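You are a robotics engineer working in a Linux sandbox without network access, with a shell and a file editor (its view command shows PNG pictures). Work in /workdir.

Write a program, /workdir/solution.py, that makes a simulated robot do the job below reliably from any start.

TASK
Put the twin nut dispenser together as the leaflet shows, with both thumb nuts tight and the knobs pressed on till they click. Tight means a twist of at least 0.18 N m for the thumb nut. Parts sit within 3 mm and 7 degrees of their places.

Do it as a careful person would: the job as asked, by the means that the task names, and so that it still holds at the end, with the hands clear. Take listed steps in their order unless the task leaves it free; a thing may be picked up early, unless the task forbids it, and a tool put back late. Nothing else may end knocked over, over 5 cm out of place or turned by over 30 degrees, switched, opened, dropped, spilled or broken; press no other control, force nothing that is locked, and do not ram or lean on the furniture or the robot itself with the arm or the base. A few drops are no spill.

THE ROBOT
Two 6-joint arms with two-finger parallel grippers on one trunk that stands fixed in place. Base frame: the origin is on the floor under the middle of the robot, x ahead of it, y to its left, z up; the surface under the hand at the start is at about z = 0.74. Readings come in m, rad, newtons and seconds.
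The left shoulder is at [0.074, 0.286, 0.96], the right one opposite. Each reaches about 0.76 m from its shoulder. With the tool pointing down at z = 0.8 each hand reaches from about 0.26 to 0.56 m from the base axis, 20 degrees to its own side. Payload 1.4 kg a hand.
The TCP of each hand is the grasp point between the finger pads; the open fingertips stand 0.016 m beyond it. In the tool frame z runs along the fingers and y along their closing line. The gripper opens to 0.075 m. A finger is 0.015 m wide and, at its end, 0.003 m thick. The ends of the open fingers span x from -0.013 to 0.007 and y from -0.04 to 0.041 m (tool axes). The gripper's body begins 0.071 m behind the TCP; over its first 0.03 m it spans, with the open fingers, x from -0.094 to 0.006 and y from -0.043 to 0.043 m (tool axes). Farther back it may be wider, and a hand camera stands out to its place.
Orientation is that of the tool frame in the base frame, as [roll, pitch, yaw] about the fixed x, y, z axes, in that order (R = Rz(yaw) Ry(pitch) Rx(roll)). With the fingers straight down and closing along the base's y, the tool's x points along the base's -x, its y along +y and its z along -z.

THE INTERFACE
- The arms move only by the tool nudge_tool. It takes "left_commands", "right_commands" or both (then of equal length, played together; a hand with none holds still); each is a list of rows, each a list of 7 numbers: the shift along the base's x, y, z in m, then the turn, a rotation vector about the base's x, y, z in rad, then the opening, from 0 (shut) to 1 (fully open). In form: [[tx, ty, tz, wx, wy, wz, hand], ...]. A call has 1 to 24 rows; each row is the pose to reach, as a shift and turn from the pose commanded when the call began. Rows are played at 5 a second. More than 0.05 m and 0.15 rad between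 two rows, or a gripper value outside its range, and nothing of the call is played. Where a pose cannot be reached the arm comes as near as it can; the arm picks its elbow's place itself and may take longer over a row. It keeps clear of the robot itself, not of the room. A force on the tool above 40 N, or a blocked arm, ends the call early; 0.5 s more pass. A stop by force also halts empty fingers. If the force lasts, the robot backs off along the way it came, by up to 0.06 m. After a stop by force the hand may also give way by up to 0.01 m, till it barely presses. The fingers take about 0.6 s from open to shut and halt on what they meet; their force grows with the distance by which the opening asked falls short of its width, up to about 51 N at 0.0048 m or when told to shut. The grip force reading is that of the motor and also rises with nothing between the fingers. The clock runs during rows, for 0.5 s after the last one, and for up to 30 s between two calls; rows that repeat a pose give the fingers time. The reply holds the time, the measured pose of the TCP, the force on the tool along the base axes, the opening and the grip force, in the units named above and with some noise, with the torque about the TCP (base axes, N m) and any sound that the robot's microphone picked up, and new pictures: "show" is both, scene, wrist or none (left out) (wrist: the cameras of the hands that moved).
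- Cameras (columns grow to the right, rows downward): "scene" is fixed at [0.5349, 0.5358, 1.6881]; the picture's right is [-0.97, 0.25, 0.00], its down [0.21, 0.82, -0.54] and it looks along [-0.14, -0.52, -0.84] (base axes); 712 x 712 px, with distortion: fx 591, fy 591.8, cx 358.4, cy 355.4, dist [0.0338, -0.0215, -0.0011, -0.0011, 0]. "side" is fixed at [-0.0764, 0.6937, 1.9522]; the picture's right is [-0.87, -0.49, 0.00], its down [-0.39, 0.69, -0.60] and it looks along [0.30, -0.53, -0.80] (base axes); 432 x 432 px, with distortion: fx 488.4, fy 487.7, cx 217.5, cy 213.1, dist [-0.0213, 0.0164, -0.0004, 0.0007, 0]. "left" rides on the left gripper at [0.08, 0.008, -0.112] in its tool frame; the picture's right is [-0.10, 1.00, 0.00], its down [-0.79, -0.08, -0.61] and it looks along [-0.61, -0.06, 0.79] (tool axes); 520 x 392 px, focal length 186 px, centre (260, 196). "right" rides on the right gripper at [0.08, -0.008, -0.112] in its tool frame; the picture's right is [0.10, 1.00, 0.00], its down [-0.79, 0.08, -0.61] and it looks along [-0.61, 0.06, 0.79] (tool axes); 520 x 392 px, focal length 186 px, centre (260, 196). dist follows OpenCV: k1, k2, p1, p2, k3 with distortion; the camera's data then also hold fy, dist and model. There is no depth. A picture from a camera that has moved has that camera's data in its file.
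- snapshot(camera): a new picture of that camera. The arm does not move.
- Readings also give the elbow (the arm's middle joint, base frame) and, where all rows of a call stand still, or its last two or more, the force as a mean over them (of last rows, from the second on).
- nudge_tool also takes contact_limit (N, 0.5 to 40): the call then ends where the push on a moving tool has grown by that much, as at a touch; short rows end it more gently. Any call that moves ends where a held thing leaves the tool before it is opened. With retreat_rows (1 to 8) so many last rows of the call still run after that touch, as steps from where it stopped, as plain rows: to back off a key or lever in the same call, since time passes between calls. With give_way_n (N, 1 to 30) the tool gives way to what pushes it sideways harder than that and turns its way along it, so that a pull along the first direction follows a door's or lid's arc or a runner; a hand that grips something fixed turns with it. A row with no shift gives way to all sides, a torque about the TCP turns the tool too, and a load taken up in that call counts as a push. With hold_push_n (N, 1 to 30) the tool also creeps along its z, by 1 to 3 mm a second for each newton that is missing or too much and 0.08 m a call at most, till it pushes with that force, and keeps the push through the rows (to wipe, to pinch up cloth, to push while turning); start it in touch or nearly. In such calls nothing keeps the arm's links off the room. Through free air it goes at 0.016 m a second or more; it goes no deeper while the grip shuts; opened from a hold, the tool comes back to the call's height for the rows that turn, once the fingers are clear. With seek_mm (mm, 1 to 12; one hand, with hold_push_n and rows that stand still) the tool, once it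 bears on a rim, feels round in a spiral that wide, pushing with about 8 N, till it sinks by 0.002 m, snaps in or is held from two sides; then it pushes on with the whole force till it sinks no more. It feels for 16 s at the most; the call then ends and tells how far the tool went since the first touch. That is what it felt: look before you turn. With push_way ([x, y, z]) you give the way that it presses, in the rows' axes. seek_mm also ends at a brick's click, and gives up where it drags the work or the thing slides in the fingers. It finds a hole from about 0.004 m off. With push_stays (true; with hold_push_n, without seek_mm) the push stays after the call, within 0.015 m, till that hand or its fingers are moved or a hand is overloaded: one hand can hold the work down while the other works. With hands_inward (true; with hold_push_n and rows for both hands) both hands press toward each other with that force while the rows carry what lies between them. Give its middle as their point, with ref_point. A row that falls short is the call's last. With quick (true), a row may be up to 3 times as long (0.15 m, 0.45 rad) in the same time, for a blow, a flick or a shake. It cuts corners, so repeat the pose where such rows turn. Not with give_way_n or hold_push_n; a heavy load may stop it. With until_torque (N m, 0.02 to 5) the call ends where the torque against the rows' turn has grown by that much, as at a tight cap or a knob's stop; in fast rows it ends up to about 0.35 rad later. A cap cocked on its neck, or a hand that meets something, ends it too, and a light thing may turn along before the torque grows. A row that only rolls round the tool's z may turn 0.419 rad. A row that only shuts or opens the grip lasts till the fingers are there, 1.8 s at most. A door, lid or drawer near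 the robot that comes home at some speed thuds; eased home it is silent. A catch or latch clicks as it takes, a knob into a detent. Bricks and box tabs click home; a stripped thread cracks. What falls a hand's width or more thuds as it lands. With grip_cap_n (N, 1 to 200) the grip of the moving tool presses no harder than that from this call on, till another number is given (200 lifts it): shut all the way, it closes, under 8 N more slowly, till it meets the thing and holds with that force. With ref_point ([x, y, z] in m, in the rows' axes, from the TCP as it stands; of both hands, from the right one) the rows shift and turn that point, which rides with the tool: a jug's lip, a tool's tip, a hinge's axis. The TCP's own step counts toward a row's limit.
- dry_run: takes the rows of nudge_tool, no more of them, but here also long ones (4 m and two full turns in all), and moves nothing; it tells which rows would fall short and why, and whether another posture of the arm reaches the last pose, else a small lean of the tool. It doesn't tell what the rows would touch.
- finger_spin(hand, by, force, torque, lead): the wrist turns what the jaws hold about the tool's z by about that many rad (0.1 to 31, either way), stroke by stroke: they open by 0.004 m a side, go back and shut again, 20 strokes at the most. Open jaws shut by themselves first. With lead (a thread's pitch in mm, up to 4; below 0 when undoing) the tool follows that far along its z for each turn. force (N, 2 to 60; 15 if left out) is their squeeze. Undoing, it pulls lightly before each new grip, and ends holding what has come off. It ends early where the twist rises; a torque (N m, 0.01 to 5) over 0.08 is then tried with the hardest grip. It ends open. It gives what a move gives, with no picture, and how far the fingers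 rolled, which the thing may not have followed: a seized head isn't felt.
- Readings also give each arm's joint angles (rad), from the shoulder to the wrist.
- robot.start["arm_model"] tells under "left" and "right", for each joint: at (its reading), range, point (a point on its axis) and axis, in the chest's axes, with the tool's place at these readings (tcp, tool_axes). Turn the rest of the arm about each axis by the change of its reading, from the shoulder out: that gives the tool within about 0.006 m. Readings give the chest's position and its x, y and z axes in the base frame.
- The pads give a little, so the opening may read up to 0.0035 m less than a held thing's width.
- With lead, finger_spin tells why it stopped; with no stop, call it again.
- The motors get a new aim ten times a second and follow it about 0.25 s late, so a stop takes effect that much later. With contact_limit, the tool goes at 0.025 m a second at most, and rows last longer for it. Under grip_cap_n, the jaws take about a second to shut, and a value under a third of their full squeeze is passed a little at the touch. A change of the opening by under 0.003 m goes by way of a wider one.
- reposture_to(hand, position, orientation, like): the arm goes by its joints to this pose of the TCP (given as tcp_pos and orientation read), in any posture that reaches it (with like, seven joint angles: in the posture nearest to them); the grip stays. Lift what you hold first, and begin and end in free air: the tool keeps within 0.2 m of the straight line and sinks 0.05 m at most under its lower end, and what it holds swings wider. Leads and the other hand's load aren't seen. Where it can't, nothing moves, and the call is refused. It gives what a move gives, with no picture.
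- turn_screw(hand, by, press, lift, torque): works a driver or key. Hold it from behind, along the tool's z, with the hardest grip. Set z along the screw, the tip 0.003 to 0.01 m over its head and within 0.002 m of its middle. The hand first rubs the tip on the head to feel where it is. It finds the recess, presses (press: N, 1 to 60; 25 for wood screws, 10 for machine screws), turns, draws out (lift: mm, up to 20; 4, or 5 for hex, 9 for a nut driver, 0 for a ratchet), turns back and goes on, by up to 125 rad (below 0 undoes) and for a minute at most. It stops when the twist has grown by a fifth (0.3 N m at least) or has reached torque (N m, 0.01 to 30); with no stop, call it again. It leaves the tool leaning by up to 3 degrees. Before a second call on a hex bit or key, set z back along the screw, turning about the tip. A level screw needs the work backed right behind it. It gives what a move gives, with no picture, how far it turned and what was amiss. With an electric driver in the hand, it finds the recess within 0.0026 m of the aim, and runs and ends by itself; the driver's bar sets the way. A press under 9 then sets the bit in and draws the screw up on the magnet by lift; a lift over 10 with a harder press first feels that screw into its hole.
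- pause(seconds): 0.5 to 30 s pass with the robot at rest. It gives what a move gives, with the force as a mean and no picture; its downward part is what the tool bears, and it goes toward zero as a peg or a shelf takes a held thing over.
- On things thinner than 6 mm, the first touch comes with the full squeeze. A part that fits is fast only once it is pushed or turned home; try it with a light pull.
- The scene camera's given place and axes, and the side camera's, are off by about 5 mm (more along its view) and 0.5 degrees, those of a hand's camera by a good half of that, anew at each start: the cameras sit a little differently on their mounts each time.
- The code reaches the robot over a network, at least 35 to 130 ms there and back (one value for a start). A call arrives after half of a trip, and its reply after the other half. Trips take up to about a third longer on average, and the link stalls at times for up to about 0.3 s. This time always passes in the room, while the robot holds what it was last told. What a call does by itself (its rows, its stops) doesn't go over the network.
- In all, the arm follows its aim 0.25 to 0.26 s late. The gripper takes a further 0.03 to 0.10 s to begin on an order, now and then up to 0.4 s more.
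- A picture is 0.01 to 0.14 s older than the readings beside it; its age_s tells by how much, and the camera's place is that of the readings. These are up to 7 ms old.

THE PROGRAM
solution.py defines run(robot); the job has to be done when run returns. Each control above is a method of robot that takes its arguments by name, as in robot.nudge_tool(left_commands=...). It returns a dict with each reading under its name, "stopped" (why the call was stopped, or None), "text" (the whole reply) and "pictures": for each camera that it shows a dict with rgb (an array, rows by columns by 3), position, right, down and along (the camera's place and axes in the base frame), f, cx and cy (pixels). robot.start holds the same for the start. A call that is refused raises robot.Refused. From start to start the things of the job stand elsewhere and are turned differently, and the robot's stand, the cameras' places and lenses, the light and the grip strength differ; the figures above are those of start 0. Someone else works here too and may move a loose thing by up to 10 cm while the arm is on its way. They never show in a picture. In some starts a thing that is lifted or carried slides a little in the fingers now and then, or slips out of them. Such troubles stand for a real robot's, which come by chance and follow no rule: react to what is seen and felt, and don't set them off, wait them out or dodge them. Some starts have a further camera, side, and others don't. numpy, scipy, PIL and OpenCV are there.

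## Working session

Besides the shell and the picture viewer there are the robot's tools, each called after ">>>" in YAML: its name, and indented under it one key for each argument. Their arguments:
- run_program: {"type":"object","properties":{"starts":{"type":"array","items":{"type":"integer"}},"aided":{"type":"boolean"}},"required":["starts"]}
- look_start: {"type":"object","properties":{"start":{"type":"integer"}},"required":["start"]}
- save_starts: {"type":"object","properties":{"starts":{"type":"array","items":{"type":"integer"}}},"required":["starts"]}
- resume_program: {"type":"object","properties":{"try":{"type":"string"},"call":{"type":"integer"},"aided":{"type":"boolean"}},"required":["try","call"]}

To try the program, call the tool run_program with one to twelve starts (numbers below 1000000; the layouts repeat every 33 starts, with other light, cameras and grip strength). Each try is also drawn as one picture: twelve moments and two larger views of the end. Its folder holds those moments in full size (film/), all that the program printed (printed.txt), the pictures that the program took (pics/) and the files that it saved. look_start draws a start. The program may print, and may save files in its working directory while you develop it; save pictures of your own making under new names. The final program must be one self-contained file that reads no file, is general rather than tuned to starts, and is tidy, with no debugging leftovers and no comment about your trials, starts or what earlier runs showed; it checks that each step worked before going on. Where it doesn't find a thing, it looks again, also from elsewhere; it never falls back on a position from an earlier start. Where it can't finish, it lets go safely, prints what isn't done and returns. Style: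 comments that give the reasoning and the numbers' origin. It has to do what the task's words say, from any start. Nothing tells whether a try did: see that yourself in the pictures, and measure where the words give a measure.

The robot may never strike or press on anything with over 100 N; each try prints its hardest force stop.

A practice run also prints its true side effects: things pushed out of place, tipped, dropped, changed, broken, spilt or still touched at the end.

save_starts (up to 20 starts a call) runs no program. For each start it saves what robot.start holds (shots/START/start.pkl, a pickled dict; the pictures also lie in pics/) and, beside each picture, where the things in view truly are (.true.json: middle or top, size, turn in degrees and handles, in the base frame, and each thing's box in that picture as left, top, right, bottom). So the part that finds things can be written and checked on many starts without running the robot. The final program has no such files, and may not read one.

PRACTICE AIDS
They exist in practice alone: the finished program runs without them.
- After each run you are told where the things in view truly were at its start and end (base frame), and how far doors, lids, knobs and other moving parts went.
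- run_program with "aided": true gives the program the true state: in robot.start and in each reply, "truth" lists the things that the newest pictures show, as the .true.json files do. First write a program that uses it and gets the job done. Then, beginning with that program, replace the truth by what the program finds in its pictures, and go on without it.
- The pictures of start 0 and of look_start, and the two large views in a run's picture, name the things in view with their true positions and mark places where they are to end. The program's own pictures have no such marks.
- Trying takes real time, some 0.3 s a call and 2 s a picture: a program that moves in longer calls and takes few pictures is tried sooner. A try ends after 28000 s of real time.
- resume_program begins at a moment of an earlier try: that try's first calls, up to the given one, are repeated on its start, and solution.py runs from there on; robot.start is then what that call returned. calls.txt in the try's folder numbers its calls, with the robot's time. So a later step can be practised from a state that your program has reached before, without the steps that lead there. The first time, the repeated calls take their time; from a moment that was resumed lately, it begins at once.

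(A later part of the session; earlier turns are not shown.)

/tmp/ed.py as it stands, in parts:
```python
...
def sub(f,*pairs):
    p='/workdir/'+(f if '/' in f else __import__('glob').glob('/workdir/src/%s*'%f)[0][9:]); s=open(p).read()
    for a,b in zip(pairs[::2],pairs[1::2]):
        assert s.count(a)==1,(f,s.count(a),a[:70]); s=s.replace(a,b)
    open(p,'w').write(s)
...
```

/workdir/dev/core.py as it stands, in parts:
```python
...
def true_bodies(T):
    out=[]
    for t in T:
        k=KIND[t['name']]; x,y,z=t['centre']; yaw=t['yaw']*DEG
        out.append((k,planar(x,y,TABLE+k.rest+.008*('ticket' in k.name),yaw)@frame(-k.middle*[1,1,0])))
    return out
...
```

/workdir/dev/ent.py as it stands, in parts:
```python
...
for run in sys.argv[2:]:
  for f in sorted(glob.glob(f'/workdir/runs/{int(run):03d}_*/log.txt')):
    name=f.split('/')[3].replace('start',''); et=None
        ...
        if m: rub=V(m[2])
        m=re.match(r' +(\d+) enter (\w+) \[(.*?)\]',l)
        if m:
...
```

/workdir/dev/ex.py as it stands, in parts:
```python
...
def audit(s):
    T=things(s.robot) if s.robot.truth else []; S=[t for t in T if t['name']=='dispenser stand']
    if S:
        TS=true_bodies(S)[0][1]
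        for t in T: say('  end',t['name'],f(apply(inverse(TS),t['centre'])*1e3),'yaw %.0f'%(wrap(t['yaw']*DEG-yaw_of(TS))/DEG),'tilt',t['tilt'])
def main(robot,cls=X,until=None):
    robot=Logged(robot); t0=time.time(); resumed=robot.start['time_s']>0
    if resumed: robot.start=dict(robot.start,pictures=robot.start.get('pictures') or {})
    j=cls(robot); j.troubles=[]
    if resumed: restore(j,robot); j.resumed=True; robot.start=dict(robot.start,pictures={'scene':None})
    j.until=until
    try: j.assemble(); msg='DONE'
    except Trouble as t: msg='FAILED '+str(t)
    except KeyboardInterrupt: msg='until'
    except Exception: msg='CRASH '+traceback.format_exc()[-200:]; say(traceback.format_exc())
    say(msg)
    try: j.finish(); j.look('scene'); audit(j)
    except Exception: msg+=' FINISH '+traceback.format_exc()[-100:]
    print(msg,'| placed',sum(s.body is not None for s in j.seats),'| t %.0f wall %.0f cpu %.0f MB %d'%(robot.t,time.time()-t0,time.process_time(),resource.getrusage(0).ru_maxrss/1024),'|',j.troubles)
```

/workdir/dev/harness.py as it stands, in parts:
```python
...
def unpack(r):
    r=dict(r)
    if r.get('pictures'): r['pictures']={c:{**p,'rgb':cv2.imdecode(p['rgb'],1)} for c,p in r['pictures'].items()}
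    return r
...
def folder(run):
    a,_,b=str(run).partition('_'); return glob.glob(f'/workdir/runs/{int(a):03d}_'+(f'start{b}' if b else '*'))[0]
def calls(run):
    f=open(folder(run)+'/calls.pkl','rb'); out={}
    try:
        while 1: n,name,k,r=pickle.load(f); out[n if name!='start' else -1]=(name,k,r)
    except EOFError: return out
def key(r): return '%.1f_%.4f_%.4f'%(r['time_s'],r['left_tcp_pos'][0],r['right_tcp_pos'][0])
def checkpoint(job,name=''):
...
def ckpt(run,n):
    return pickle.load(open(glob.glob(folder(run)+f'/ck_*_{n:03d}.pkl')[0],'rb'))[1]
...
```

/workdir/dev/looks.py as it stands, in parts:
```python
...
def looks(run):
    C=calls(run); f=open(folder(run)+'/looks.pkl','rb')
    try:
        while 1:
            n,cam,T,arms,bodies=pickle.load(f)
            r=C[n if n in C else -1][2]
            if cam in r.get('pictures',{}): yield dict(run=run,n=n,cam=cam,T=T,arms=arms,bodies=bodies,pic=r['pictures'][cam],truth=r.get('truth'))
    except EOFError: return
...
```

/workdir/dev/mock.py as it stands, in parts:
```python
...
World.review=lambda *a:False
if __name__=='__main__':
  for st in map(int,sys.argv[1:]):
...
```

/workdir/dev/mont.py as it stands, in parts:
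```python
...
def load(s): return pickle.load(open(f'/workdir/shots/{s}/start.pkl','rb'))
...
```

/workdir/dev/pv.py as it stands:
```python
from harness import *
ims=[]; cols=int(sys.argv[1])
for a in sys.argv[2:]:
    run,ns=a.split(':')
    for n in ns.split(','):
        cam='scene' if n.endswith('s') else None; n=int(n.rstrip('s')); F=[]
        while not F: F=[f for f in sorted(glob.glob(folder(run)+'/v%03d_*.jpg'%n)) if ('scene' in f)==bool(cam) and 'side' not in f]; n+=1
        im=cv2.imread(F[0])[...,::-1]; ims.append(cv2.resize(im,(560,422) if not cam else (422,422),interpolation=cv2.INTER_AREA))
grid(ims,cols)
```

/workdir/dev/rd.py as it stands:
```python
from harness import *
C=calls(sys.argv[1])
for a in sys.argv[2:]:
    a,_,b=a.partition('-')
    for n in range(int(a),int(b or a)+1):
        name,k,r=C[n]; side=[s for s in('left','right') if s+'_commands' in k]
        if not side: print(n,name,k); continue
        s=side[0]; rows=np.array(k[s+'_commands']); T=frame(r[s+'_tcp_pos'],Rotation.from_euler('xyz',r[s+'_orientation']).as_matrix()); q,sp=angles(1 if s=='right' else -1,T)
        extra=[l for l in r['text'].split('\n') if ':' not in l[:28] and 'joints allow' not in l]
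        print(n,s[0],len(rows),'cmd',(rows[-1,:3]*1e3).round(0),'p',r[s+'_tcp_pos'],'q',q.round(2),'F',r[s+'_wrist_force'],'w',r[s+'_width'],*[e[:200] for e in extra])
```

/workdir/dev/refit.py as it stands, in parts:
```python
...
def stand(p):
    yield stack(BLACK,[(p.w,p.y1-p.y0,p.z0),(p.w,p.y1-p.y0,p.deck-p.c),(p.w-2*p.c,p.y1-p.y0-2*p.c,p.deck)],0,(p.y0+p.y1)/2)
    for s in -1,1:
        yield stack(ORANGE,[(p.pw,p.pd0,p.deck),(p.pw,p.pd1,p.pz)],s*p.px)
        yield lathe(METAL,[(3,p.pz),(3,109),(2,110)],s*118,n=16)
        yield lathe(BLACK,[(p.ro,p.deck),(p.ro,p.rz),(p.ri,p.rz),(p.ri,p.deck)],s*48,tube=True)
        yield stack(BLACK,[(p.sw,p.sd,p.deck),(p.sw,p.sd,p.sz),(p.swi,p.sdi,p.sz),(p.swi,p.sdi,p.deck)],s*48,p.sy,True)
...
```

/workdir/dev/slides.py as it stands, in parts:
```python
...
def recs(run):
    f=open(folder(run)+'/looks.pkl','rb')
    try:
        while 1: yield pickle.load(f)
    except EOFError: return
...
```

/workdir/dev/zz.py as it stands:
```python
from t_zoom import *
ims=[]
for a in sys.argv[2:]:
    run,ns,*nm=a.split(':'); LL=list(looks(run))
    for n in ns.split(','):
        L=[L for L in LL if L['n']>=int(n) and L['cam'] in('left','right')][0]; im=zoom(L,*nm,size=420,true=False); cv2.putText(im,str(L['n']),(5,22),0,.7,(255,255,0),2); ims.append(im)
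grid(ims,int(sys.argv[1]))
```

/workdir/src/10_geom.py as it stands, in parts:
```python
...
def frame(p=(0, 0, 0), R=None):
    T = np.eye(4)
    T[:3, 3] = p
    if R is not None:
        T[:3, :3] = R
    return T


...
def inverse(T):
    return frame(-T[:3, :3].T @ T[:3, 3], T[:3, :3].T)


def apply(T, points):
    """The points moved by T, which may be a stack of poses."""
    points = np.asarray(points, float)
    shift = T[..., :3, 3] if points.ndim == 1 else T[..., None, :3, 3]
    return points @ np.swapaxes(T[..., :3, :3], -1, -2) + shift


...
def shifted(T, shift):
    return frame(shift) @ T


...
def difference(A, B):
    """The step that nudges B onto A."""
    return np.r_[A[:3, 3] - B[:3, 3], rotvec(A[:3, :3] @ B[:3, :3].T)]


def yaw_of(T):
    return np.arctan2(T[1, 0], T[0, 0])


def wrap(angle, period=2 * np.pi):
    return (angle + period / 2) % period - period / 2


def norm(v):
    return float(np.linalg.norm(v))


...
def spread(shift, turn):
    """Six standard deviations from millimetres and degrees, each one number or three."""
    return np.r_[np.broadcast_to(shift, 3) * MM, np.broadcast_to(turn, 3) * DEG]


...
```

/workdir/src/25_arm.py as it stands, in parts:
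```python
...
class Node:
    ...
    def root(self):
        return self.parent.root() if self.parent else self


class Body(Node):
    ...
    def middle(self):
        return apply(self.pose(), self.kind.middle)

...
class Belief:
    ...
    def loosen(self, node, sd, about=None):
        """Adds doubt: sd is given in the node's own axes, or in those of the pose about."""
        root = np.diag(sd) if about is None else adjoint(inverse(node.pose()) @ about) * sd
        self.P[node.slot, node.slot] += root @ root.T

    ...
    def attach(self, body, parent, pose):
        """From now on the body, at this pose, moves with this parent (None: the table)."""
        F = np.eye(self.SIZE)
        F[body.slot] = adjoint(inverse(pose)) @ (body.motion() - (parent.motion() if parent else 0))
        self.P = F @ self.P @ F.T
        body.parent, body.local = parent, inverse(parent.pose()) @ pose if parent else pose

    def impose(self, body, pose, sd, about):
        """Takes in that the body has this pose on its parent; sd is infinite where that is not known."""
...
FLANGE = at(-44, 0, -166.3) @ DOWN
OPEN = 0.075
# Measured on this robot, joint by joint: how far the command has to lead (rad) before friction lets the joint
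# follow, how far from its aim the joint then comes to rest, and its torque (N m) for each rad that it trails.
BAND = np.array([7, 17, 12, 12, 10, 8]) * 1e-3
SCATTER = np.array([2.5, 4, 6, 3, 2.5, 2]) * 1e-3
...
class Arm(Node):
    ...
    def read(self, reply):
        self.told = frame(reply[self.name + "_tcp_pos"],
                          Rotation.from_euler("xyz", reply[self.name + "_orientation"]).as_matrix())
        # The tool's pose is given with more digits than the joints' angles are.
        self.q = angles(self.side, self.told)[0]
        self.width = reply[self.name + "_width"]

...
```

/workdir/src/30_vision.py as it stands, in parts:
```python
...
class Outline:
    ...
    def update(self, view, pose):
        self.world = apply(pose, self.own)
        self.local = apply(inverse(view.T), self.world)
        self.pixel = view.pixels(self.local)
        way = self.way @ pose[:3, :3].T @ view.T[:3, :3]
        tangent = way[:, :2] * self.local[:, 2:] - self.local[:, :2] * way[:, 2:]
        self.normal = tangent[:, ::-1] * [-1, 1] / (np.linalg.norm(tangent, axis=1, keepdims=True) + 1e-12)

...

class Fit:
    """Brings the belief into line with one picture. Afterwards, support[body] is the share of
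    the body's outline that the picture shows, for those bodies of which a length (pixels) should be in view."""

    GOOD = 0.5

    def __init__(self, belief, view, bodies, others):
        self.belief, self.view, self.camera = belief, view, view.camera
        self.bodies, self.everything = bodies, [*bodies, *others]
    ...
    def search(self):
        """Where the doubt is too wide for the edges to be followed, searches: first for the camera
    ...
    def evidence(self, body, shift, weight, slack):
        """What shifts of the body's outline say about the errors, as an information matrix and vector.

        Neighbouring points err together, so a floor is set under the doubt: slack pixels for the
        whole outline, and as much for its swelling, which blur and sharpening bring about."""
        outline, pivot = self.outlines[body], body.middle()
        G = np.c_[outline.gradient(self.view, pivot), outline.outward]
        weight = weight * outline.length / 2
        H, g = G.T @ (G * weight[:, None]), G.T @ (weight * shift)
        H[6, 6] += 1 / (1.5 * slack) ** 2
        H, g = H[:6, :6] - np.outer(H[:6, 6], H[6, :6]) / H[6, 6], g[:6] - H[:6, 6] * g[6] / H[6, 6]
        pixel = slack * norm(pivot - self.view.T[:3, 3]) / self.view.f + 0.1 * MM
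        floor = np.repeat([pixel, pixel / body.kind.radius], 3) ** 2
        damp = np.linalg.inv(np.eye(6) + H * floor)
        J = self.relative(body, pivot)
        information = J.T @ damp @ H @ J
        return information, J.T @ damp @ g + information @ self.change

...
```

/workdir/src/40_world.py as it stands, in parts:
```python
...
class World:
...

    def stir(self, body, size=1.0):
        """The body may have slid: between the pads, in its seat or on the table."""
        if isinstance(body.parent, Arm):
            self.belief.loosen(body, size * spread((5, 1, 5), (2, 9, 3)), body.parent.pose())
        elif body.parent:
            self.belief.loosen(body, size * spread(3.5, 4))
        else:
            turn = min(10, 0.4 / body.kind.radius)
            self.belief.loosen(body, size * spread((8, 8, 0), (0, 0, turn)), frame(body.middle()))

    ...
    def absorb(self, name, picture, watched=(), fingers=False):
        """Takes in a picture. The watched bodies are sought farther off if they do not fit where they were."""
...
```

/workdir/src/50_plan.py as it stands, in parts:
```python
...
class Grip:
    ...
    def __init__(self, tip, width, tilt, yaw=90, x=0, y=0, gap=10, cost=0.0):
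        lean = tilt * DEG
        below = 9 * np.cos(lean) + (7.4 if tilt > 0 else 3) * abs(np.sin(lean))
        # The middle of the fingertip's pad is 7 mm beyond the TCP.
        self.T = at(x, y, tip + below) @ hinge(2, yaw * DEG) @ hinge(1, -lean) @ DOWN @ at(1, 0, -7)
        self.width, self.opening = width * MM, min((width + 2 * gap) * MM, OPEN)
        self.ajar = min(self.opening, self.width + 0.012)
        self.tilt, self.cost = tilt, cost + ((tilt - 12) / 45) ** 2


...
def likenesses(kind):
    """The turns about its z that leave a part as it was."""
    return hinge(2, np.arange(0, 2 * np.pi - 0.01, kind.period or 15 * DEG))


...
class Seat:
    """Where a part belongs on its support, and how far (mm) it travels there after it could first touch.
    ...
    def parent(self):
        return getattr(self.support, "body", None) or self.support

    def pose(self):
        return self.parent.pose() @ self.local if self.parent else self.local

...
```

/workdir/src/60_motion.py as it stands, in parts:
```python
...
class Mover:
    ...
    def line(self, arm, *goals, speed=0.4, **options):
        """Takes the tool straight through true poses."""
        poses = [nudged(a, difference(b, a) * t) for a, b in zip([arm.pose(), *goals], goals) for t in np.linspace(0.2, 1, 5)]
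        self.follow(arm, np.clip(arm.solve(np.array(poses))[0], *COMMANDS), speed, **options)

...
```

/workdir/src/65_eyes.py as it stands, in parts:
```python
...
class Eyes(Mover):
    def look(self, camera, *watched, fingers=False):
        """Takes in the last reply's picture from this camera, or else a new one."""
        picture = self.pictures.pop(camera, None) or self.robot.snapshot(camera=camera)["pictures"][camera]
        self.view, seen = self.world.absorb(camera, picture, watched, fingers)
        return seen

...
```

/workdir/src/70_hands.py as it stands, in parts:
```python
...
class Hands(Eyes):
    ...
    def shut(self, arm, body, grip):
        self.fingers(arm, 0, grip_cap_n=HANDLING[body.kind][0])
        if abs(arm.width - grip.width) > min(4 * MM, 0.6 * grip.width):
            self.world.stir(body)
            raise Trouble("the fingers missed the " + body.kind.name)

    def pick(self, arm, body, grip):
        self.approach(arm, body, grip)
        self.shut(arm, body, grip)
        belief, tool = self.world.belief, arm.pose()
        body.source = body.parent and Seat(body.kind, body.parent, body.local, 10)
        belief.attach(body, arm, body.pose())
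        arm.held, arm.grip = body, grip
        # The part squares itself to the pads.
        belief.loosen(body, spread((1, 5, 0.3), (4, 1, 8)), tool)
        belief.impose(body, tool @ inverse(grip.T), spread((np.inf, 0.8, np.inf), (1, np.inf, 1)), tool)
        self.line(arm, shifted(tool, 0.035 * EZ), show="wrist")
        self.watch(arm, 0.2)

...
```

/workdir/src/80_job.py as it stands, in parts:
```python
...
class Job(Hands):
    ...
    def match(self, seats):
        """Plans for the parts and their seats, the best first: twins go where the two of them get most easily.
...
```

```bash
cd /workdir/dev && cat > est.py <<'EOF'
"""Replays the estimator alone over recorded insertions. usage: est.py NAME part/of runs..."""
from ex import *
import re
def recs(run):
    f=open(folder(run)+'/looks.pkl','rb')
    try:
        while 1: yield pickle.load(f)
    except EOFError: return
def TR(r):
    t=r.get('truth'); return (t['things'] if isinstance(t,dict) else t) or []
def episodes(run):
    txt=open(folder(run)+'/log.txt').read()
    for seg in re.split(r'(?m)^== ',txt)[1:]:
        m=re.match(r'.* call (\d+)',seg); p=re.search(r'  pick (.*) (left|right) tilt (-?\d+) w ([\d.]+) at \[(.*?)\]',seg)
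        if p and 'enter' in seg and 'width' in seg: yield int(m[1]),p,seg
def replay(run,most=7,only=None):
    C=calls(run); R=list(recs(run)); last=TR([r for _,_,r in C.values() if r.get('truth')][-1])
    for n0,p,seg in episodes(run):
        if only and p[1].split()[-1] not in only: continue
        d=ckpt(run,n0); j=Job.__new__(Job); vars(j).update(d); w=j.world; arm=w.arms[p[2]]; kind=[k for k in GRIPS if k.name==p[1]][0]
        body=min(w.of(kind),key=lambda b:norm(b.middle()-np.array(p[5].split(),float)))
        fails=[int(x) for x in re.findall(r'(\d+) (?:enter|press) False',seg)]; ents=[int(x) for x in re.findall(r'(\d+) enter',seg)]
        k=0; n=n0; j.robot=None
        while k<most and n+1 in C:
            n+=1; name,kw,r=C[n]
            if 'time_s' in r and 'left_tcp_pos' in r and name!='snapshot': w.read(r)
            if arm.held and arm.width>arm.grip.width+.005: break
            if 'grip_cap_n' in kw and not arm.held:
                tool=arm.pose(); G=[g for g in GRIPS[kind] if g.tilt==int(p[3]) and abs(g.width*1e3-float(p[4]))<.06]
                _,g,here=min(((norm(difference(P@g.T,tool)*[30,30,30,1,1,1]),g,P) for g in G for P in body.pose()@likenesses(kind)),key=lambda x:x[0])
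                w.belief.attach(body,body.parent,here); arm.held,arm.grip=body,g
                if hasattr(w,'take'): w.take(arm,body,g)
                else:
                    w.belief.attach(body,arm,body.pose()); w.belief.loosen(body, spread((1, 5, 0.3), (4, 1, 8)), tool)
                    w.belief.impose(body, tool @ inverse(g.T), spread((np.inf, 0.8, np.inf), (1, np.inf, 1)), tool)
            for rec in [x for x in R if x[0]==n]:
                cam=rec[1]
                if cam not in r.get('pictures',{}): continue
                seat=min([s for s in j.seats if s.kind is kind and not s.body],key=lambda s:norm(s.pose()[:2,3]-body.middle()[:2]))
                if arm.held:
                    w.stir(body,.2 if k==0 else .25 if k==1 else .6 if n-1 in fails else .3 if n-1 in ents else .12); k+=1
                view,seen=w.absorb(cam,unpack(r)['pictures'][cam],[body]+([seat.parent] if k>1 else []))
                T=TR(r); t=[t for t in T if KIND.get(t['name']) is kind and norm(t['centre']-body.middle())<.03]; ts=[t for t in T if t['name']=='dispenser stand']
                if k>1 and t and ts:
                    S=w.stand.pose(); TS=true_bodies(ts)[0][1]
                    if abs(wrap(yaw_of(S)-yaw_of(TS)))>.3: continue
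                    e=S[:3,:3]@(apply(inverse(S),body.middle())-apply(inverse(TS),t[0]['centre']))
                    fin=[x for x in last if KIND.get(x['name']) is kind and abs(x['centre'][2]-.846)<.008 and norm(np.array(x['centre'][:2])-t[0]['centre'][:2])<.02]
                    if kind is NUT and fin and abs(wrap(true_bodies([x for x in last if x['name']=='dispenser stand'])[0][1][0,0]-TS[0,0]))<.02: e[:2]=(body.middle()-seat.pose()[:3,3]-t[0]['centre']+fin[0]['centre'])[:2]
                    los=(body.middle()-view.T[:3,3])*(1,1,0); los/=norm(los)
                    if kind is KNOB: los=seat.pose()[:3,2]; los=(body.middle()-view.T[:3,3]); los-=seat.pose()[:3,2]*(los@seat.pose()[:3,2]); los/=norm(los); up=seat.pose()[:3,2]
                    else: up=EZ
                    yield kind.name.split()[-1],run,n,k,int(p[3]),np.array([e@los,e@np.cross(up,los),e@up])*1e3,seen.get(body,-1)
def report(rows):
    for kind in dict.fromkeys(r[0] for r in rows):
        out=[]
        for a,b in (2,3),(4,9):
            E=np.array([r[5] for r in rows if r[0]==kind and a<=r[3]<=b and norm(r[5])<20])
            if len(E): out.append('n %3d mean %s rms %s'%(len(E),f(E.mean(0)),f(np.sqrt((E**2).mean(0)))))
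        print('%-8s'%kind,' | '.join(out))
    E=np.array([r[5] for r in rows if r[3]>=3 and norm(r[5])<20]); print('all',f(np.sqrt((E**2).mean(0)),2))
RUNS='026_13 026_15 026_17 026_20 026_23 026_24 026_3 026_4 026_5 026_7'.split()
def one(a): return list(replay(a,only=os.environ.get('ONLY','').split() or None))
if __name__=='__main__':
    from multiprocessing import Pool
    rows=sum(Pool(2).map(one,sys.argv[2:] or RUNS,1),[]); pickle.dump(rows,open('/tmp/est_%s.pkl'%sys.argv[1],'wb')); report(rows)
EOF
time python3 est.py base
```

```text
cup      n  40 mean [0.7 0.2 -0.9] rms [1.2 0.5 1.1] | n  35 mean [1.2 0.3 -1.1] rms [1.4 0.7 1.3]
plate    n  20 mean [-0.0 -0.1 0.3] rms [0.5 0.4 0.4] | n  14 mean [0.0 -0.0 0.2] rms [0.3 0.4 0.3]
nut      n  22 mean [-0.1 0.6 0.1] rms [1.3 0.7 0.6] | n  29 mean [-1.1 0.6 0.4] rms [2.2 0.7 1.0]
housing  n  20 mean [-0.4 0.2 0.3] rms [0.8 0.6 0.4] | n  23 mean [-0.6 0.1 0.1] rms [1.0 0.4 0.5]
wheel    n  20 mean [-1.1 0.1 0.5] rms [1.4 0.5 1.0] | n  14 mean [-1.9 0.3 0.8] rms [2.2 0.7 1.1]
knob     n  10 mean [1.3 0.1 -1.4] rms [1.5 0.5 1.5] | n  16 mean [2.0 0.2 -1.4] rms [2.2 0.6 1.6]
hopper   n  18 mean [-1.1 -0.1 1.0] rms [1.4 1.2 2.0] | n  17 mean [-1.4 -0.5 1.5] rms [1.7 1.5 2.4]
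lid      n  16 mean [2.4 0.2 -0.8] rms [2.5 0.6 1.0] | n  18 mean [2.3 0.1 -0.7] rms [2.4 0.8 0.8]
ticket   n  18 mean [-0.6 0.1 0.2] rms [1.5 0.6 0.4] | n  16 mean [-0.8 0.1 -0.1] rms [1.8 0.8 0.3]
all [1.69 0.76 1.17]
real	2m41.204s
user	4m53.670s
sys	0m2.264s
```

```bash
cd /workdir/dev && cat ed.py && python3 - <<'EOF'
from ed import *
sub('40','''            self.belief.loosen(body, size * spread((5, 1, 5), (2, 9, 3)), body.parent.pose())
''','''            # It slides where its weight or a seat pushes it, and swings about the line between the pads.
            pinch = body.parent.pose() @ PINCH
            self.belief.loosen(body, size * spread(0.5, (2, 9, 2)), pinch)
            self.belief.loosen(body, size * spread((0, 0, 5), 0), frame(pinch[:3, 3]))
            self.belief.loosen(body, size * spread((0, 0, 2), 0))
''','''    def stir(self, body, size=1.0):''','''    def take(self, arm, body, grip):
        """The body is between the pads now, and has squared itself to them."""
        tool = arm.pose()
        self.belief.attach(body, arm, body.pose())
        self.belief.loosen(body, spread((0.5, 5, 0.3), (4, 1, 8)), tool)
        self.belief.impose(body, tool @ inverse(grip.T), spread((np.inf, 0.8, np.inf), (1, np.inf, 1)), tool)
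        arm.held, arm.grip = body, grip

    def stir(self, body, size=1.0):''')
sub('70','''        belief, tool = self.world.belief, arm.pose()
        body.source = body.parent and Seat(body.kind, body.parent, body.local, 10)
        belief.attach(body, arm, body.pose())
        arm.held, arm.grip = body, grip
        # The part squares itself to the pads.
        belief.loosen(body, spread((1, 5, 0.3), (4, 1, 8)), tool)
        belief.impose(body, tool @ inverse(grip.T), spread((np.inf, 0.8, np.inf), (1, np.inf, 1)), tool)
        self.line(arm, shifted(tool, 0.035 * EZ), show="wrist")''','''        body.source = body.parent and Seat(body.kind, body.parent, body.local, 10)
        self.world.take(arm, body, grip)
        self.line(arm, shifted(arm.pose(), 0.035 * EZ), show="wrist")''')
sub('25','''OPEN = 0.075
''','''OPEN = 0.075
# The middle of the fingertips' pads.
PINCH = at(-1, 0, 7)
''')
sub('50','''        # The middle of the fingertip's pad is 7 mm beyond the TCP.
''','',''' @ DOWN @ at(1, 0, -7)''',''' @ DOWN @ inverse(PINCH)''')
sub('30','''        floor = np.repeat([pixel, pixel / body.kind.radius], 3) ** 2
        damp = np.linalg.inv(np.eye(6) + H * floor)
''','''        # A held part looks the same in every picture, so what its size says of its distance must not add up.
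        sight = np.r_[pivot - self.view.T[:3, 3], 0, 0, 0] * (HELD if body.root() is self.camera.root() else FREE)
        floor = np.diag(np.repeat([pixel, pixel / body.kind.radius], 3) ** 2) + np.outer(sight, sight)
        damp = np.linalg.inv(np.eye(6) + H @ floor)
''','''class Fit:''','''import os; HELD, FREE = float(os.environ.get('HELD', .05)), float(os.environ.get('FREE', 0))
class Fit:''')
EOF
time python3 est.py v1; FREE=.01 python3 est.py v2
```

```text
import sys
def sub(f,*pairs):
    p='/workdir/'+(f if '/' in f else __import__('glob').glob('/workdir/src/%s*'%f)[0][9:]); s=open(p).read()
    for a,b in zip(pairs[::2],pairs[1::2]):
        assert s.count(a)==1,(f,s.count(a),a[:70]); s=s.replace(a,b)
    open(p,'w').write(s)
def cut(f,a,b,new):
    """replace from the line starting a up to (not including) b"""
    p='/workdir/'+(f if '/' in f else __import__('glob').glob('/workdir/src/%s*'%f)[0][9:]); s=open(p).read()
    assert s.count(a)==1,(f,s.count(a),a); i=s.index(a); j=s.index(b,i+len(a)) if b else len(s)
    open(p,'w').write(s[:i]+new+s[j:])
cup      n  40 mean [0.6 0.2 -0.8] rms [1.1 0.5 1.0] | n  35 mean [1.1 0.3 -1.0] rms [1.4 0.6 1.2]
plate    n  20 mean [0.1 -0.2 0.3] rms [0.8 0.4 0.6] | n  14 mean [0.1 -0.0 0.2] rms [0.7 0.4 0.6]
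nut      n  22 mean [-0.0 0.5 0.2] rms [0.7 0.7 0.5] | n  29 mean [-0.2 0.6 0.2] rms [0.7 0.7 0.6]
housing  n  20 mean [0.2 0.2 -0.2] rms [1.1 0.6 0.6] | n  23 mean [0.2 0.2 -0.3] rms [0.9 0.4 0.7]
wheel    n  20 mean [-0.6 0.1 0.2] rms [1.1 0.5 0.5] | n  14 mean [-0.6 0.3 0.1] rms [0.9 0.7 0.5]
knob     n  10 mean [0.5 0.2 -0.8] rms [1.0 0.6 1.1] | n  16 mean [0.6 0.2 -0.6] rms [1.2 0.6 0.9]
hopper   n  18 mean [-0.6 -0.1 0.8] rms [1.1 1.0 2.1] | n  17 mean [-0.6 -0.1 1.4] rms [1.2 1.1 2.6]
lid      n  16 mean [0.6 0.3 -0.1] rms [1.5 0.6 0.6] | n  18 mean [0.6 0.1 -0.0] rms [1.4 0.8 0.5]
ticket   n  18 mean [-0.1 0.1 -0.0] rms [1.2 0.6 0.5] | n  16 mean [-0.5 0.1 -0.2] rms [1.5 0.8 0.5]
all [1.13 0.70 1.05]
cup      n  40 mean [0.4 0.1 -0.7] rms [1.0 0.5 0.9] | n  35 mean [0.9 0.3 -0.8] rms [1.1 0.6 1.1]
plate    n  20 mean [0.1 -0.1 0.2] rms [0.8 0.4 0.6] | n  14 mean [0.3 -0.0 0.1] rms [0.8 0.4 0.6]
nut      n  22 mean [-0.1 0.6 0.3] rms [0.7 0.8 0.5] | n  29 mean [-0.3 0.7 0.3] rms [0.7 0.9 0.7]
housing  n  20 mean [0.2 0.2 -0.3] rms [1.1 0.6 0.6] | n  23 mean [0.2 0.2 -0.4] rms [1.0 0.4 0.7]
wheel    n  20 mean [-0.5 0.1 0.1] rms [1.0 0.6 0.5] | n  14 mean [-0.4 0.3 -0.0] rms [0.8 0.8 0.5]
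knob     n  10 mean [0.1 0.1 -0.7] rms [0.7 0.5 0.9] | n  16 mean [0.3 0.1 -0.3] rms [0.9 0.6 0.7]
hopper   n  18 mean [-0.3 -0.1 0.7] rms [1.1 0.9 2.0] | n  17 mean [-0.4 0.1 1.3] rms [1.2 0.8 2.4]
lid      n  16 mean [0.2 0.2 -0.1] rms [1.7 0.6 0.4] | n  18 mean [0.2 0.1 0.2] rms [1.4 0.7 0.6]
ticket   n  18 mean [-0.1 0.1 -0.0] rms [1.3 0.6 0.5] | n  16 mean [-0.5 0.0 -0.2] rms [1.4 0.8 0.5]
all [1.06 0.70 1.00]
real	2m39.365s
user	4m47.989s
sys	0m2.803s
```

```bash
cd /workdir/dev && cat > estp.py <<'EOF'
from est import *
rows=pickle.load(open('/tmp/est_%s.pkl'%sys.argv[1],'rb')); cur=None
for r in rows:
    if r[0] in sys.argv[2:]:
        if r[3]==2: print('\n',r[0],r[1],r[2],'tilt',r[4],end=' ')
        if r[3] in(2,3,5,7): print(f(r[5]),'%.2f'%r[6],end=' ')
EOF
python3 estp.py v2 hopper ticket lid; python3 zz.py 4 026_24:445,447,468,476 026_15:496,510,548 026_5:263
```

```text
 hopper 026_13 408 tilt 36 [0.3 0.1 -0.1] -1.00 [0.3 -0.8 -0.2] -1.00 [-0.2 -0.5 -1.1] -1.00 [0.4 -0.2 -0.3] -1.00 
 hopper 026_13 441 tilt 60 [1.2 -1.0 -0.5] 0.63 [1.2 -1.8 0.5] 0.60 
 lid 026_13 455 tilt 36 [-3.3 -0.6 -0.4] 0.48 [-3.8 -0.7 -0.2] 0.48 
 lid 026_13 469 tilt 54 [2.9 -0.2 0.0] 0.95 [1.9 0.2 0.3] 0.96 
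 ticket 026_13 486 tilt 48 [0.3 -0.9 0.4] 0.98 [1.5 -0.9 0.5] 0.98 [0.1 -1.0 -0.7] 1.00 [0.3 -0.8 0.0] 0.99 
 ticket 026_13 518 tilt 42 [1.9 -0.6 0.1] 0.99 [1.6 -0.9 -0.5] 0.97 
 hopper 026_15 484 tilt 48 [-0.6 0.2 -0.3] -1.00 [0.2 0.3 -0.0] -1.00 
 hopper 026_15 498 tilt 72 [-1.1 0.1 -0.0] 0.62 [-3.3 -1.5 0.1] 0.67 [-1.5 -0.2 1.6] 0.69 [-3.0 -0.5 1.6] 0.69 
 hopper 026_15 558 tilt 36 [-0.0 -0.7 -0.5] -1.00 [0.2 -1.2 -0.4] -1.00 
 lid 026_15 571 tilt 36 [-0.5 0.1 0.1] 0.73 [-0.6 0.3 0.2] 0.71 [-0.4 -0.4 1.4] 0.67 [-1.3 0.5 0.5] 0.66 
 lid 026_15 609 tilt 36 [1.2 0.0 -0.1] 0.96 [1.2 -0.1 -0.3] 0.94 [0.8 -0.4 -0.7] 0.80 
 ticket 026_15 625 tilt 48 [0.1 -0.4 0.3] 0.99 [0.2 -0.0 0.0] 0.99 
 ticket 026_15 642 tilt 42 [0.3 0.2 0.5] 0.98 [-0.5 0.4 -0.2] 0.98 
 ticket 026_15 657 tilt 48 [-0.5 -0.4 0.1] 0.98 [-1.4 -0.6 0.6] 0.98 
 hopper 026_24 447 tilt 30 [-1.4 -0.0 5.4] -1.00 [-1.6 0.4 6.1] -1.00 [-1.4 1.0 5.7] -1.00 
 hopper 026_24 476 tilt 36 [-0.4 1.1 0.1] -1.00 [-0.4 2.0 -0.3] -1.00 
 lid 026_24 492 tilt 42 [0.7 0.7 0.1] 0.93 [1.7 0.7 0.3] 0.87 [0.5 1.3 -0.1] 0.90 [1.1 0.3 -0.3] 0.88 
 lid 026_24 522 tilt 42 [0.0 1.1 -0.3] 0.97 [0.0 1.7 -1.0] 0.97 
 ticket 026_24 535 tilt 42 [0.9 0.7 -0.7] 0.92 [0.6 1.2 -0.5] 0.92 
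 ticket 026_24 550 tilt 42 [-0.0 0.3 -0.6] 0.93 [1.2 1.1 -0.6] 0.93 
 hopper 026_5 450 tilt 42 [0.0 0.6 0.6] 0.72 [-0.2 0.4 0.6] 0.70 
 hopper 026_5 466 tilt 36 [0.3 -0.1 0.5] -1.00 [-0.3 0.4 0.2] -1.00 
 lid 026_5 481 tilt 42 [1.2 0.5 0.1] 0.96 [0.2 0.5 -0.2] 0.95 
 lid 026_5 496 tilt 42 [-0.1 -0.1 -0.4] 0.94 [0.4 -0.3 0.4] 0.94 [0.7 -0.4 0.4] 0.93 [-0.8 -1.2 0.1] 0.93 
 ticket 026_5 527 tilt 42 [-2.0 0.2 0.5] 0.82 [-1.6 0.4 0.5] 0.91 [-2.6 1.0 -0.5] 0.82 
 ticket 026_5 550 tilt 42 [-2.1 0.6 -0.6] 0.91 [-2.6 0.4 -0.4] 0.90 [-1.9 0.1 -0.4] 0.92 
```

View /workdir/v/a.png

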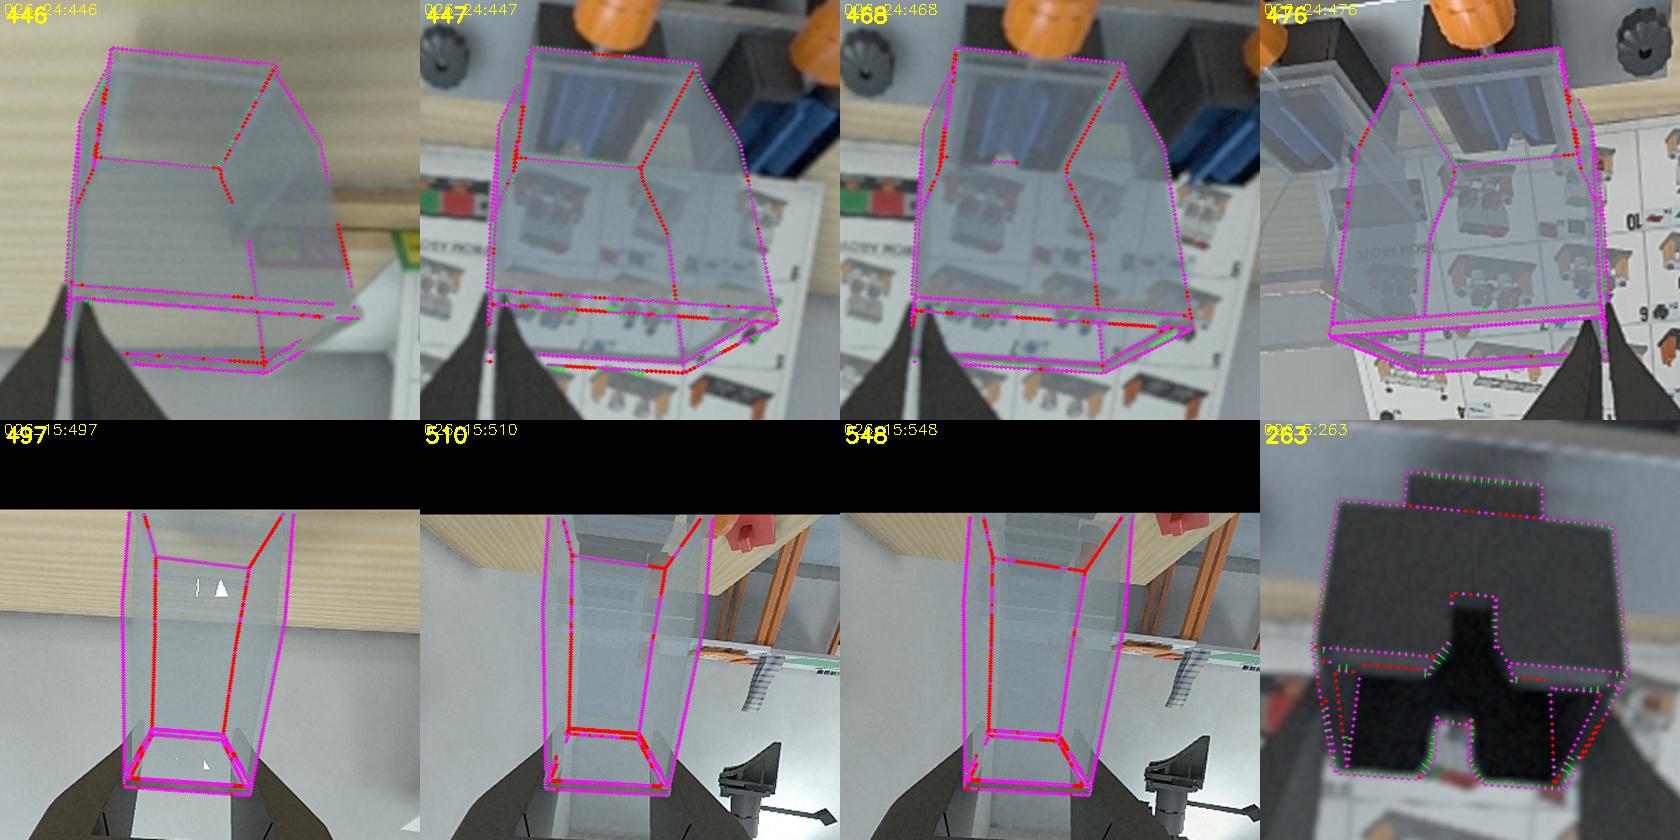

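```bash
cd /workdir/dev && python3 rd.py 026_4 309-313; python3 rd.py 026_23 39-47; python3 rd.py 026_20 36-38;  python3 pv.py 3 026_4:307,311,318,323,325,334; grep -h "STOP\|HEARD.*thud" ../runs/02[0-6]_*/log.txt | cut -c1-120; sed -n '/^== thumb nut call 2[5-9][0-9]/,$p' ../runs/026_start23/log.txt | grep -v "  end" | cut -c1-140 | head -50
```

```text
309 l 2 cmd [17.  2. 23.] p [0.3916, 0.2956, 0.8092] q [ 0.04  0.17  2.47 -0.09  1.66  0.11] F [-0.9, -0.3, -1.1] w 0.075
310 l 1 cmd [0. 0. 0.] p [0.3929, 0.2967, 0.8107] q [ 0.04  0.17  2.47 -0.1   1.66  0.11] F [0.7, 0.6, 0.7] w 0.0575
311 l 5 cmd [-1. -1. 39.] p [0.3947, 0.2959, 0.8469] q [0.04 0.06 2.41 0.07 1.66 0.11] F [-1.0, -0.9, -3.3] w 0.0575
312 l 14 cmd [ 190. -201.   67.] p [0.5144, 0.2014, 0.9056] q [0.22 0.42 1.68 0.45 1.59 0.01] F [1.5, -0.1, -1.8] w 0.0309 stopped in row 8 (left hand): the held thing left the tool; the commanded pose is now the measured one
313 pause {'seconds': 0.5}
39 r 12 cmd [-204.  -55.  -66.] p [0.2763, -0.05, 0.7947] q [0.8  0.45 2.04 0.52 1.63 0.76] F [3.4, 2.3, -0.9] w 0.0747
40 r 4 cmd [ -7.  -7. -47.] p [0.2755, -0.0515, 0.764] q [0.8  0.54 2.06 0.43 1.64 0.78] F [0.6, -0.3, 1.7] w 0.0747 right hand out of reach, approached as far as the arm can: row 4 (row 4: the arm would meet the robot's body; short by 0.005 m and 0.017 rad)
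41 pause {'seconds': 0.5}
42 r 17 cmd [ -57. -367.  294.] p [0.2182, -0.4228, 1.0474] q [-0.63 -0.27  1.77  1.42  1.59 -0.04] F [0.3, 1.8, -1.0] w 0.0747
43 r 3 cmd [52.  7.  8.] p [0.2589, -0.4141, 1.0548] q [-0.56 -0.22  1.71  1.36  1.51  0.  ] F [-1.8, 0.2, -2.2] w 0.0747
44 r 17 cmd [   6.  361. -269.] p [0.2762, -0.0519, 0.7963] q [0.8  0.44 2.05 0.52 1.64 0.77] F [-0.2, -1.0, 1.9] w 0.0747
45 r 4 cmd [ -1.  -6. -36.] p [0.273, -0.0573, 0.7625] q [0.79 0.53 2.09 0.42 1.64 0.78] F [0.1, -0.3, 1.5] w 0.0747 right hand out of reach, approached as far as the arm can: row 4 (row 4: the arm would meet the robot's body; short by 0.003 m and 0.0 rad)
46 pause {'seconds': 0.5}
47 r 17 cmd [ -53. -361.  294.] p [0.2206, -0.4236, 1.0454] q [-0.64 -0.27  1.78  1.41  1.58 -0.04] F [0.5, 1.3, -1.1] w 0.0747
36 l 5 cmd [ -8.   4. -43.] p [0.2847, 0.1389, 0.78] q [0.62 0.26 2.42 0.19 1.65 0.32] F [1.2, 1.5, 1.8] w 0.0746 left hand out of reach, approached as far as the arm can: row 3 (row 3: the arm would meet the robot's body; short by 0.006 m and 0.0 rad)
37 pause {'seconds': 0.5}
38 l 14 cmd [-72. 282. 282.] p [0.2137, 0.4248, 1.0515] q [-0.63 -0.31  1.78  1.4   1.62 -0.05] F [0.0, 0.0, -1.4] w 0.0746
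  STOP 180 stopped in row 13 (left hand): the held thing left the tool; the commanded pose is now the measured one
  STOP 190 stopped in row 13 (left hand): the held thing left the tool; the commanded pose is now the measured one
  STOP 200 stopped in row 13 (left hand): the held thing left the tool; the commanded pose is now the measured one
  STOP 210 stopped in row 10 (left hand): the held thing left the tool; the commanded pose is now the measured one
  STOP 234 stopped in row 10 (left hand): the held thing left the tool; the commanded pose is now the measured one
  STOP 199 stopped in row 14 (left hand): the held thing left the tool; the commanded pose is now the measured one
  STOP 209 stopped in row 8 (left hand): the held thing left the tool; the commanded pose is now the measured one
  STOP 216 stopped in row 11 (left hand): the held thing left the tool; the commanded pose is now the measured one
  STOP 223 stopped in row 10 (left hand): the held thing left the tool; the commanded pose is now the measured one
  STOP 230 stopped in row 11 (left hand): the held thing left the tool; the commanded pose is now the measured one
  STOP 237 stopped in row 9 (left hand): the held thing left the tool; the commanded pose is now the measured one
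  STOP 128 stopped in row 15 (right hand): the held thing left the tool; the commanded pose is now the measured one
  STOP 138 stopped in row 9 (right hand): the held thing left the tool; the commanded pose is now the measured one
  STOP 155 stopped in row 18 (right hand): the held thing left the tool; the commanded pose is now the measured one
  STOP 165 stopped in row 12 (right hand): the held thing left the tool; the commanded pose is now the measured one
  STOP 172 stopped in row 16 (right hand): the held thing left the tool; the commanded pose is now the measured one
  STOP 187 stopped in row 12 (right hand): the held thing left the tool; the commanded pose is now the measured one
  STOP 255 stopped in row 4 (left hand): the force on the tool passed its limit at 40 N (the readings are from after the
  STOP 590 stopped in row 5 (left hand): the force on the tool passed its limit at 40 N (the readings are from after the
  STOP 26 stopped in row 2 (left hand): the arm was blocked; the commanded pose is now the measured one
  STOP 27 stopped in row 4 (left hand): the held thing left the tool; the commanded pose is now the measured one
  STOP 27 stopped in row 4 (left hand): the held thing left the tool; the commanded pose is now the measured one
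  HEARD 772 thud
  HEARD 223 thud
  STOP 312 stopped in row 8 (left hand): the held thing left the tool; the commanded pose is now the measured one
== thumb nut call 259 t 512.6 cpu 59
  pick thumb nut right tilt 30 w 24.6 at [0.260 0.238 0.748] trust 0.31
    262 right LOST ['thumb nut']
    262 look nut 0.00  
  TROUBLE 262 something has been moved
== thumb nut call 262 t 524.9 cpu 60
  set aside housing
  pick housing left tilt 6 w 58.0 at [0.265 -0.059 0.771] trust 0.94
    289 look housing 0.97  e-t(abs) [2.2 0.5 0.3]
    292 look housing 0.99  e-t [1.9 -0.4 2.7] tilt 1
    width 57.3 in hand [-1.5 -0.1 -3.1 0.2 -0.6 0.1]
  put down [0.268 0.210 0.740]
    293 left LOST ['thumb nut']
    293 look housing 0.94  e-t [0.6 -2.5 2.2] tilt 0
    296 look housing 0.98  e-t(abs) [1.7 2.1 0.7]
== thumb nut call 296 t 618.5 cpu 79
  set aside housing
  pick housing left tilt 18 w 58.0 at [0.265 0.212 0.772] trust 0.99
    328 look housing 1.00  e-t(abs) [2.0 1.8 0.5]
    330 steer 1 from 3.6 [-0.9 -0.4 0.4 0.2 -0.0 -0.2]
    332 look housing 0.97  e-t [1.0 -2.1 2.4] tilt 0
    width 57.3 in hand [2.5 0.4 -0.1 -0.2 0.3 0.3]
  put down [0.268 -0.105 0.740]
    333 look housing 0.98  e-t [0.9 -1.1 1.4] tilt 1
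    336 look housing 1.00  e-t(abs) [1.3 1.2 0.7]
== thumb nut call 336 t 727.3 cpu 102
  pick thumb nut right tilt 24 w 24.6 at [0.262 0.188 0.748] trust 0.33
    339 right LOST ['thumb nut']
    339 look nut 0.00  
  TROUBLE 339 something has been moved
== thumb nut call 339 t 739.7 cpu 103
  set aside housing
  TROUBLE 357 no grip takes the thumb nut to its place
== thumb nut call 357 t 791.6 cpu 114
  set aside housing
  TROUBLE 357 no grip takes the thumb nut to its place
== thumb nut call 357 t 791.6 cpu 115
  set aside housing
  TROUBLE 357 no grip takes the thumb nut to its place
== thumb nut call 357 t 791.6 cpu 116
  set aside housing
  TROUBLE 357 no grip takes the thumb nut to its place
== thumb nut call 357 t 791.6 cpu 116
  set aside housing
  TROUBLE 357 no grip takes the thumb nut to its place
FAILED no grip takes the thumb nut to its place
```

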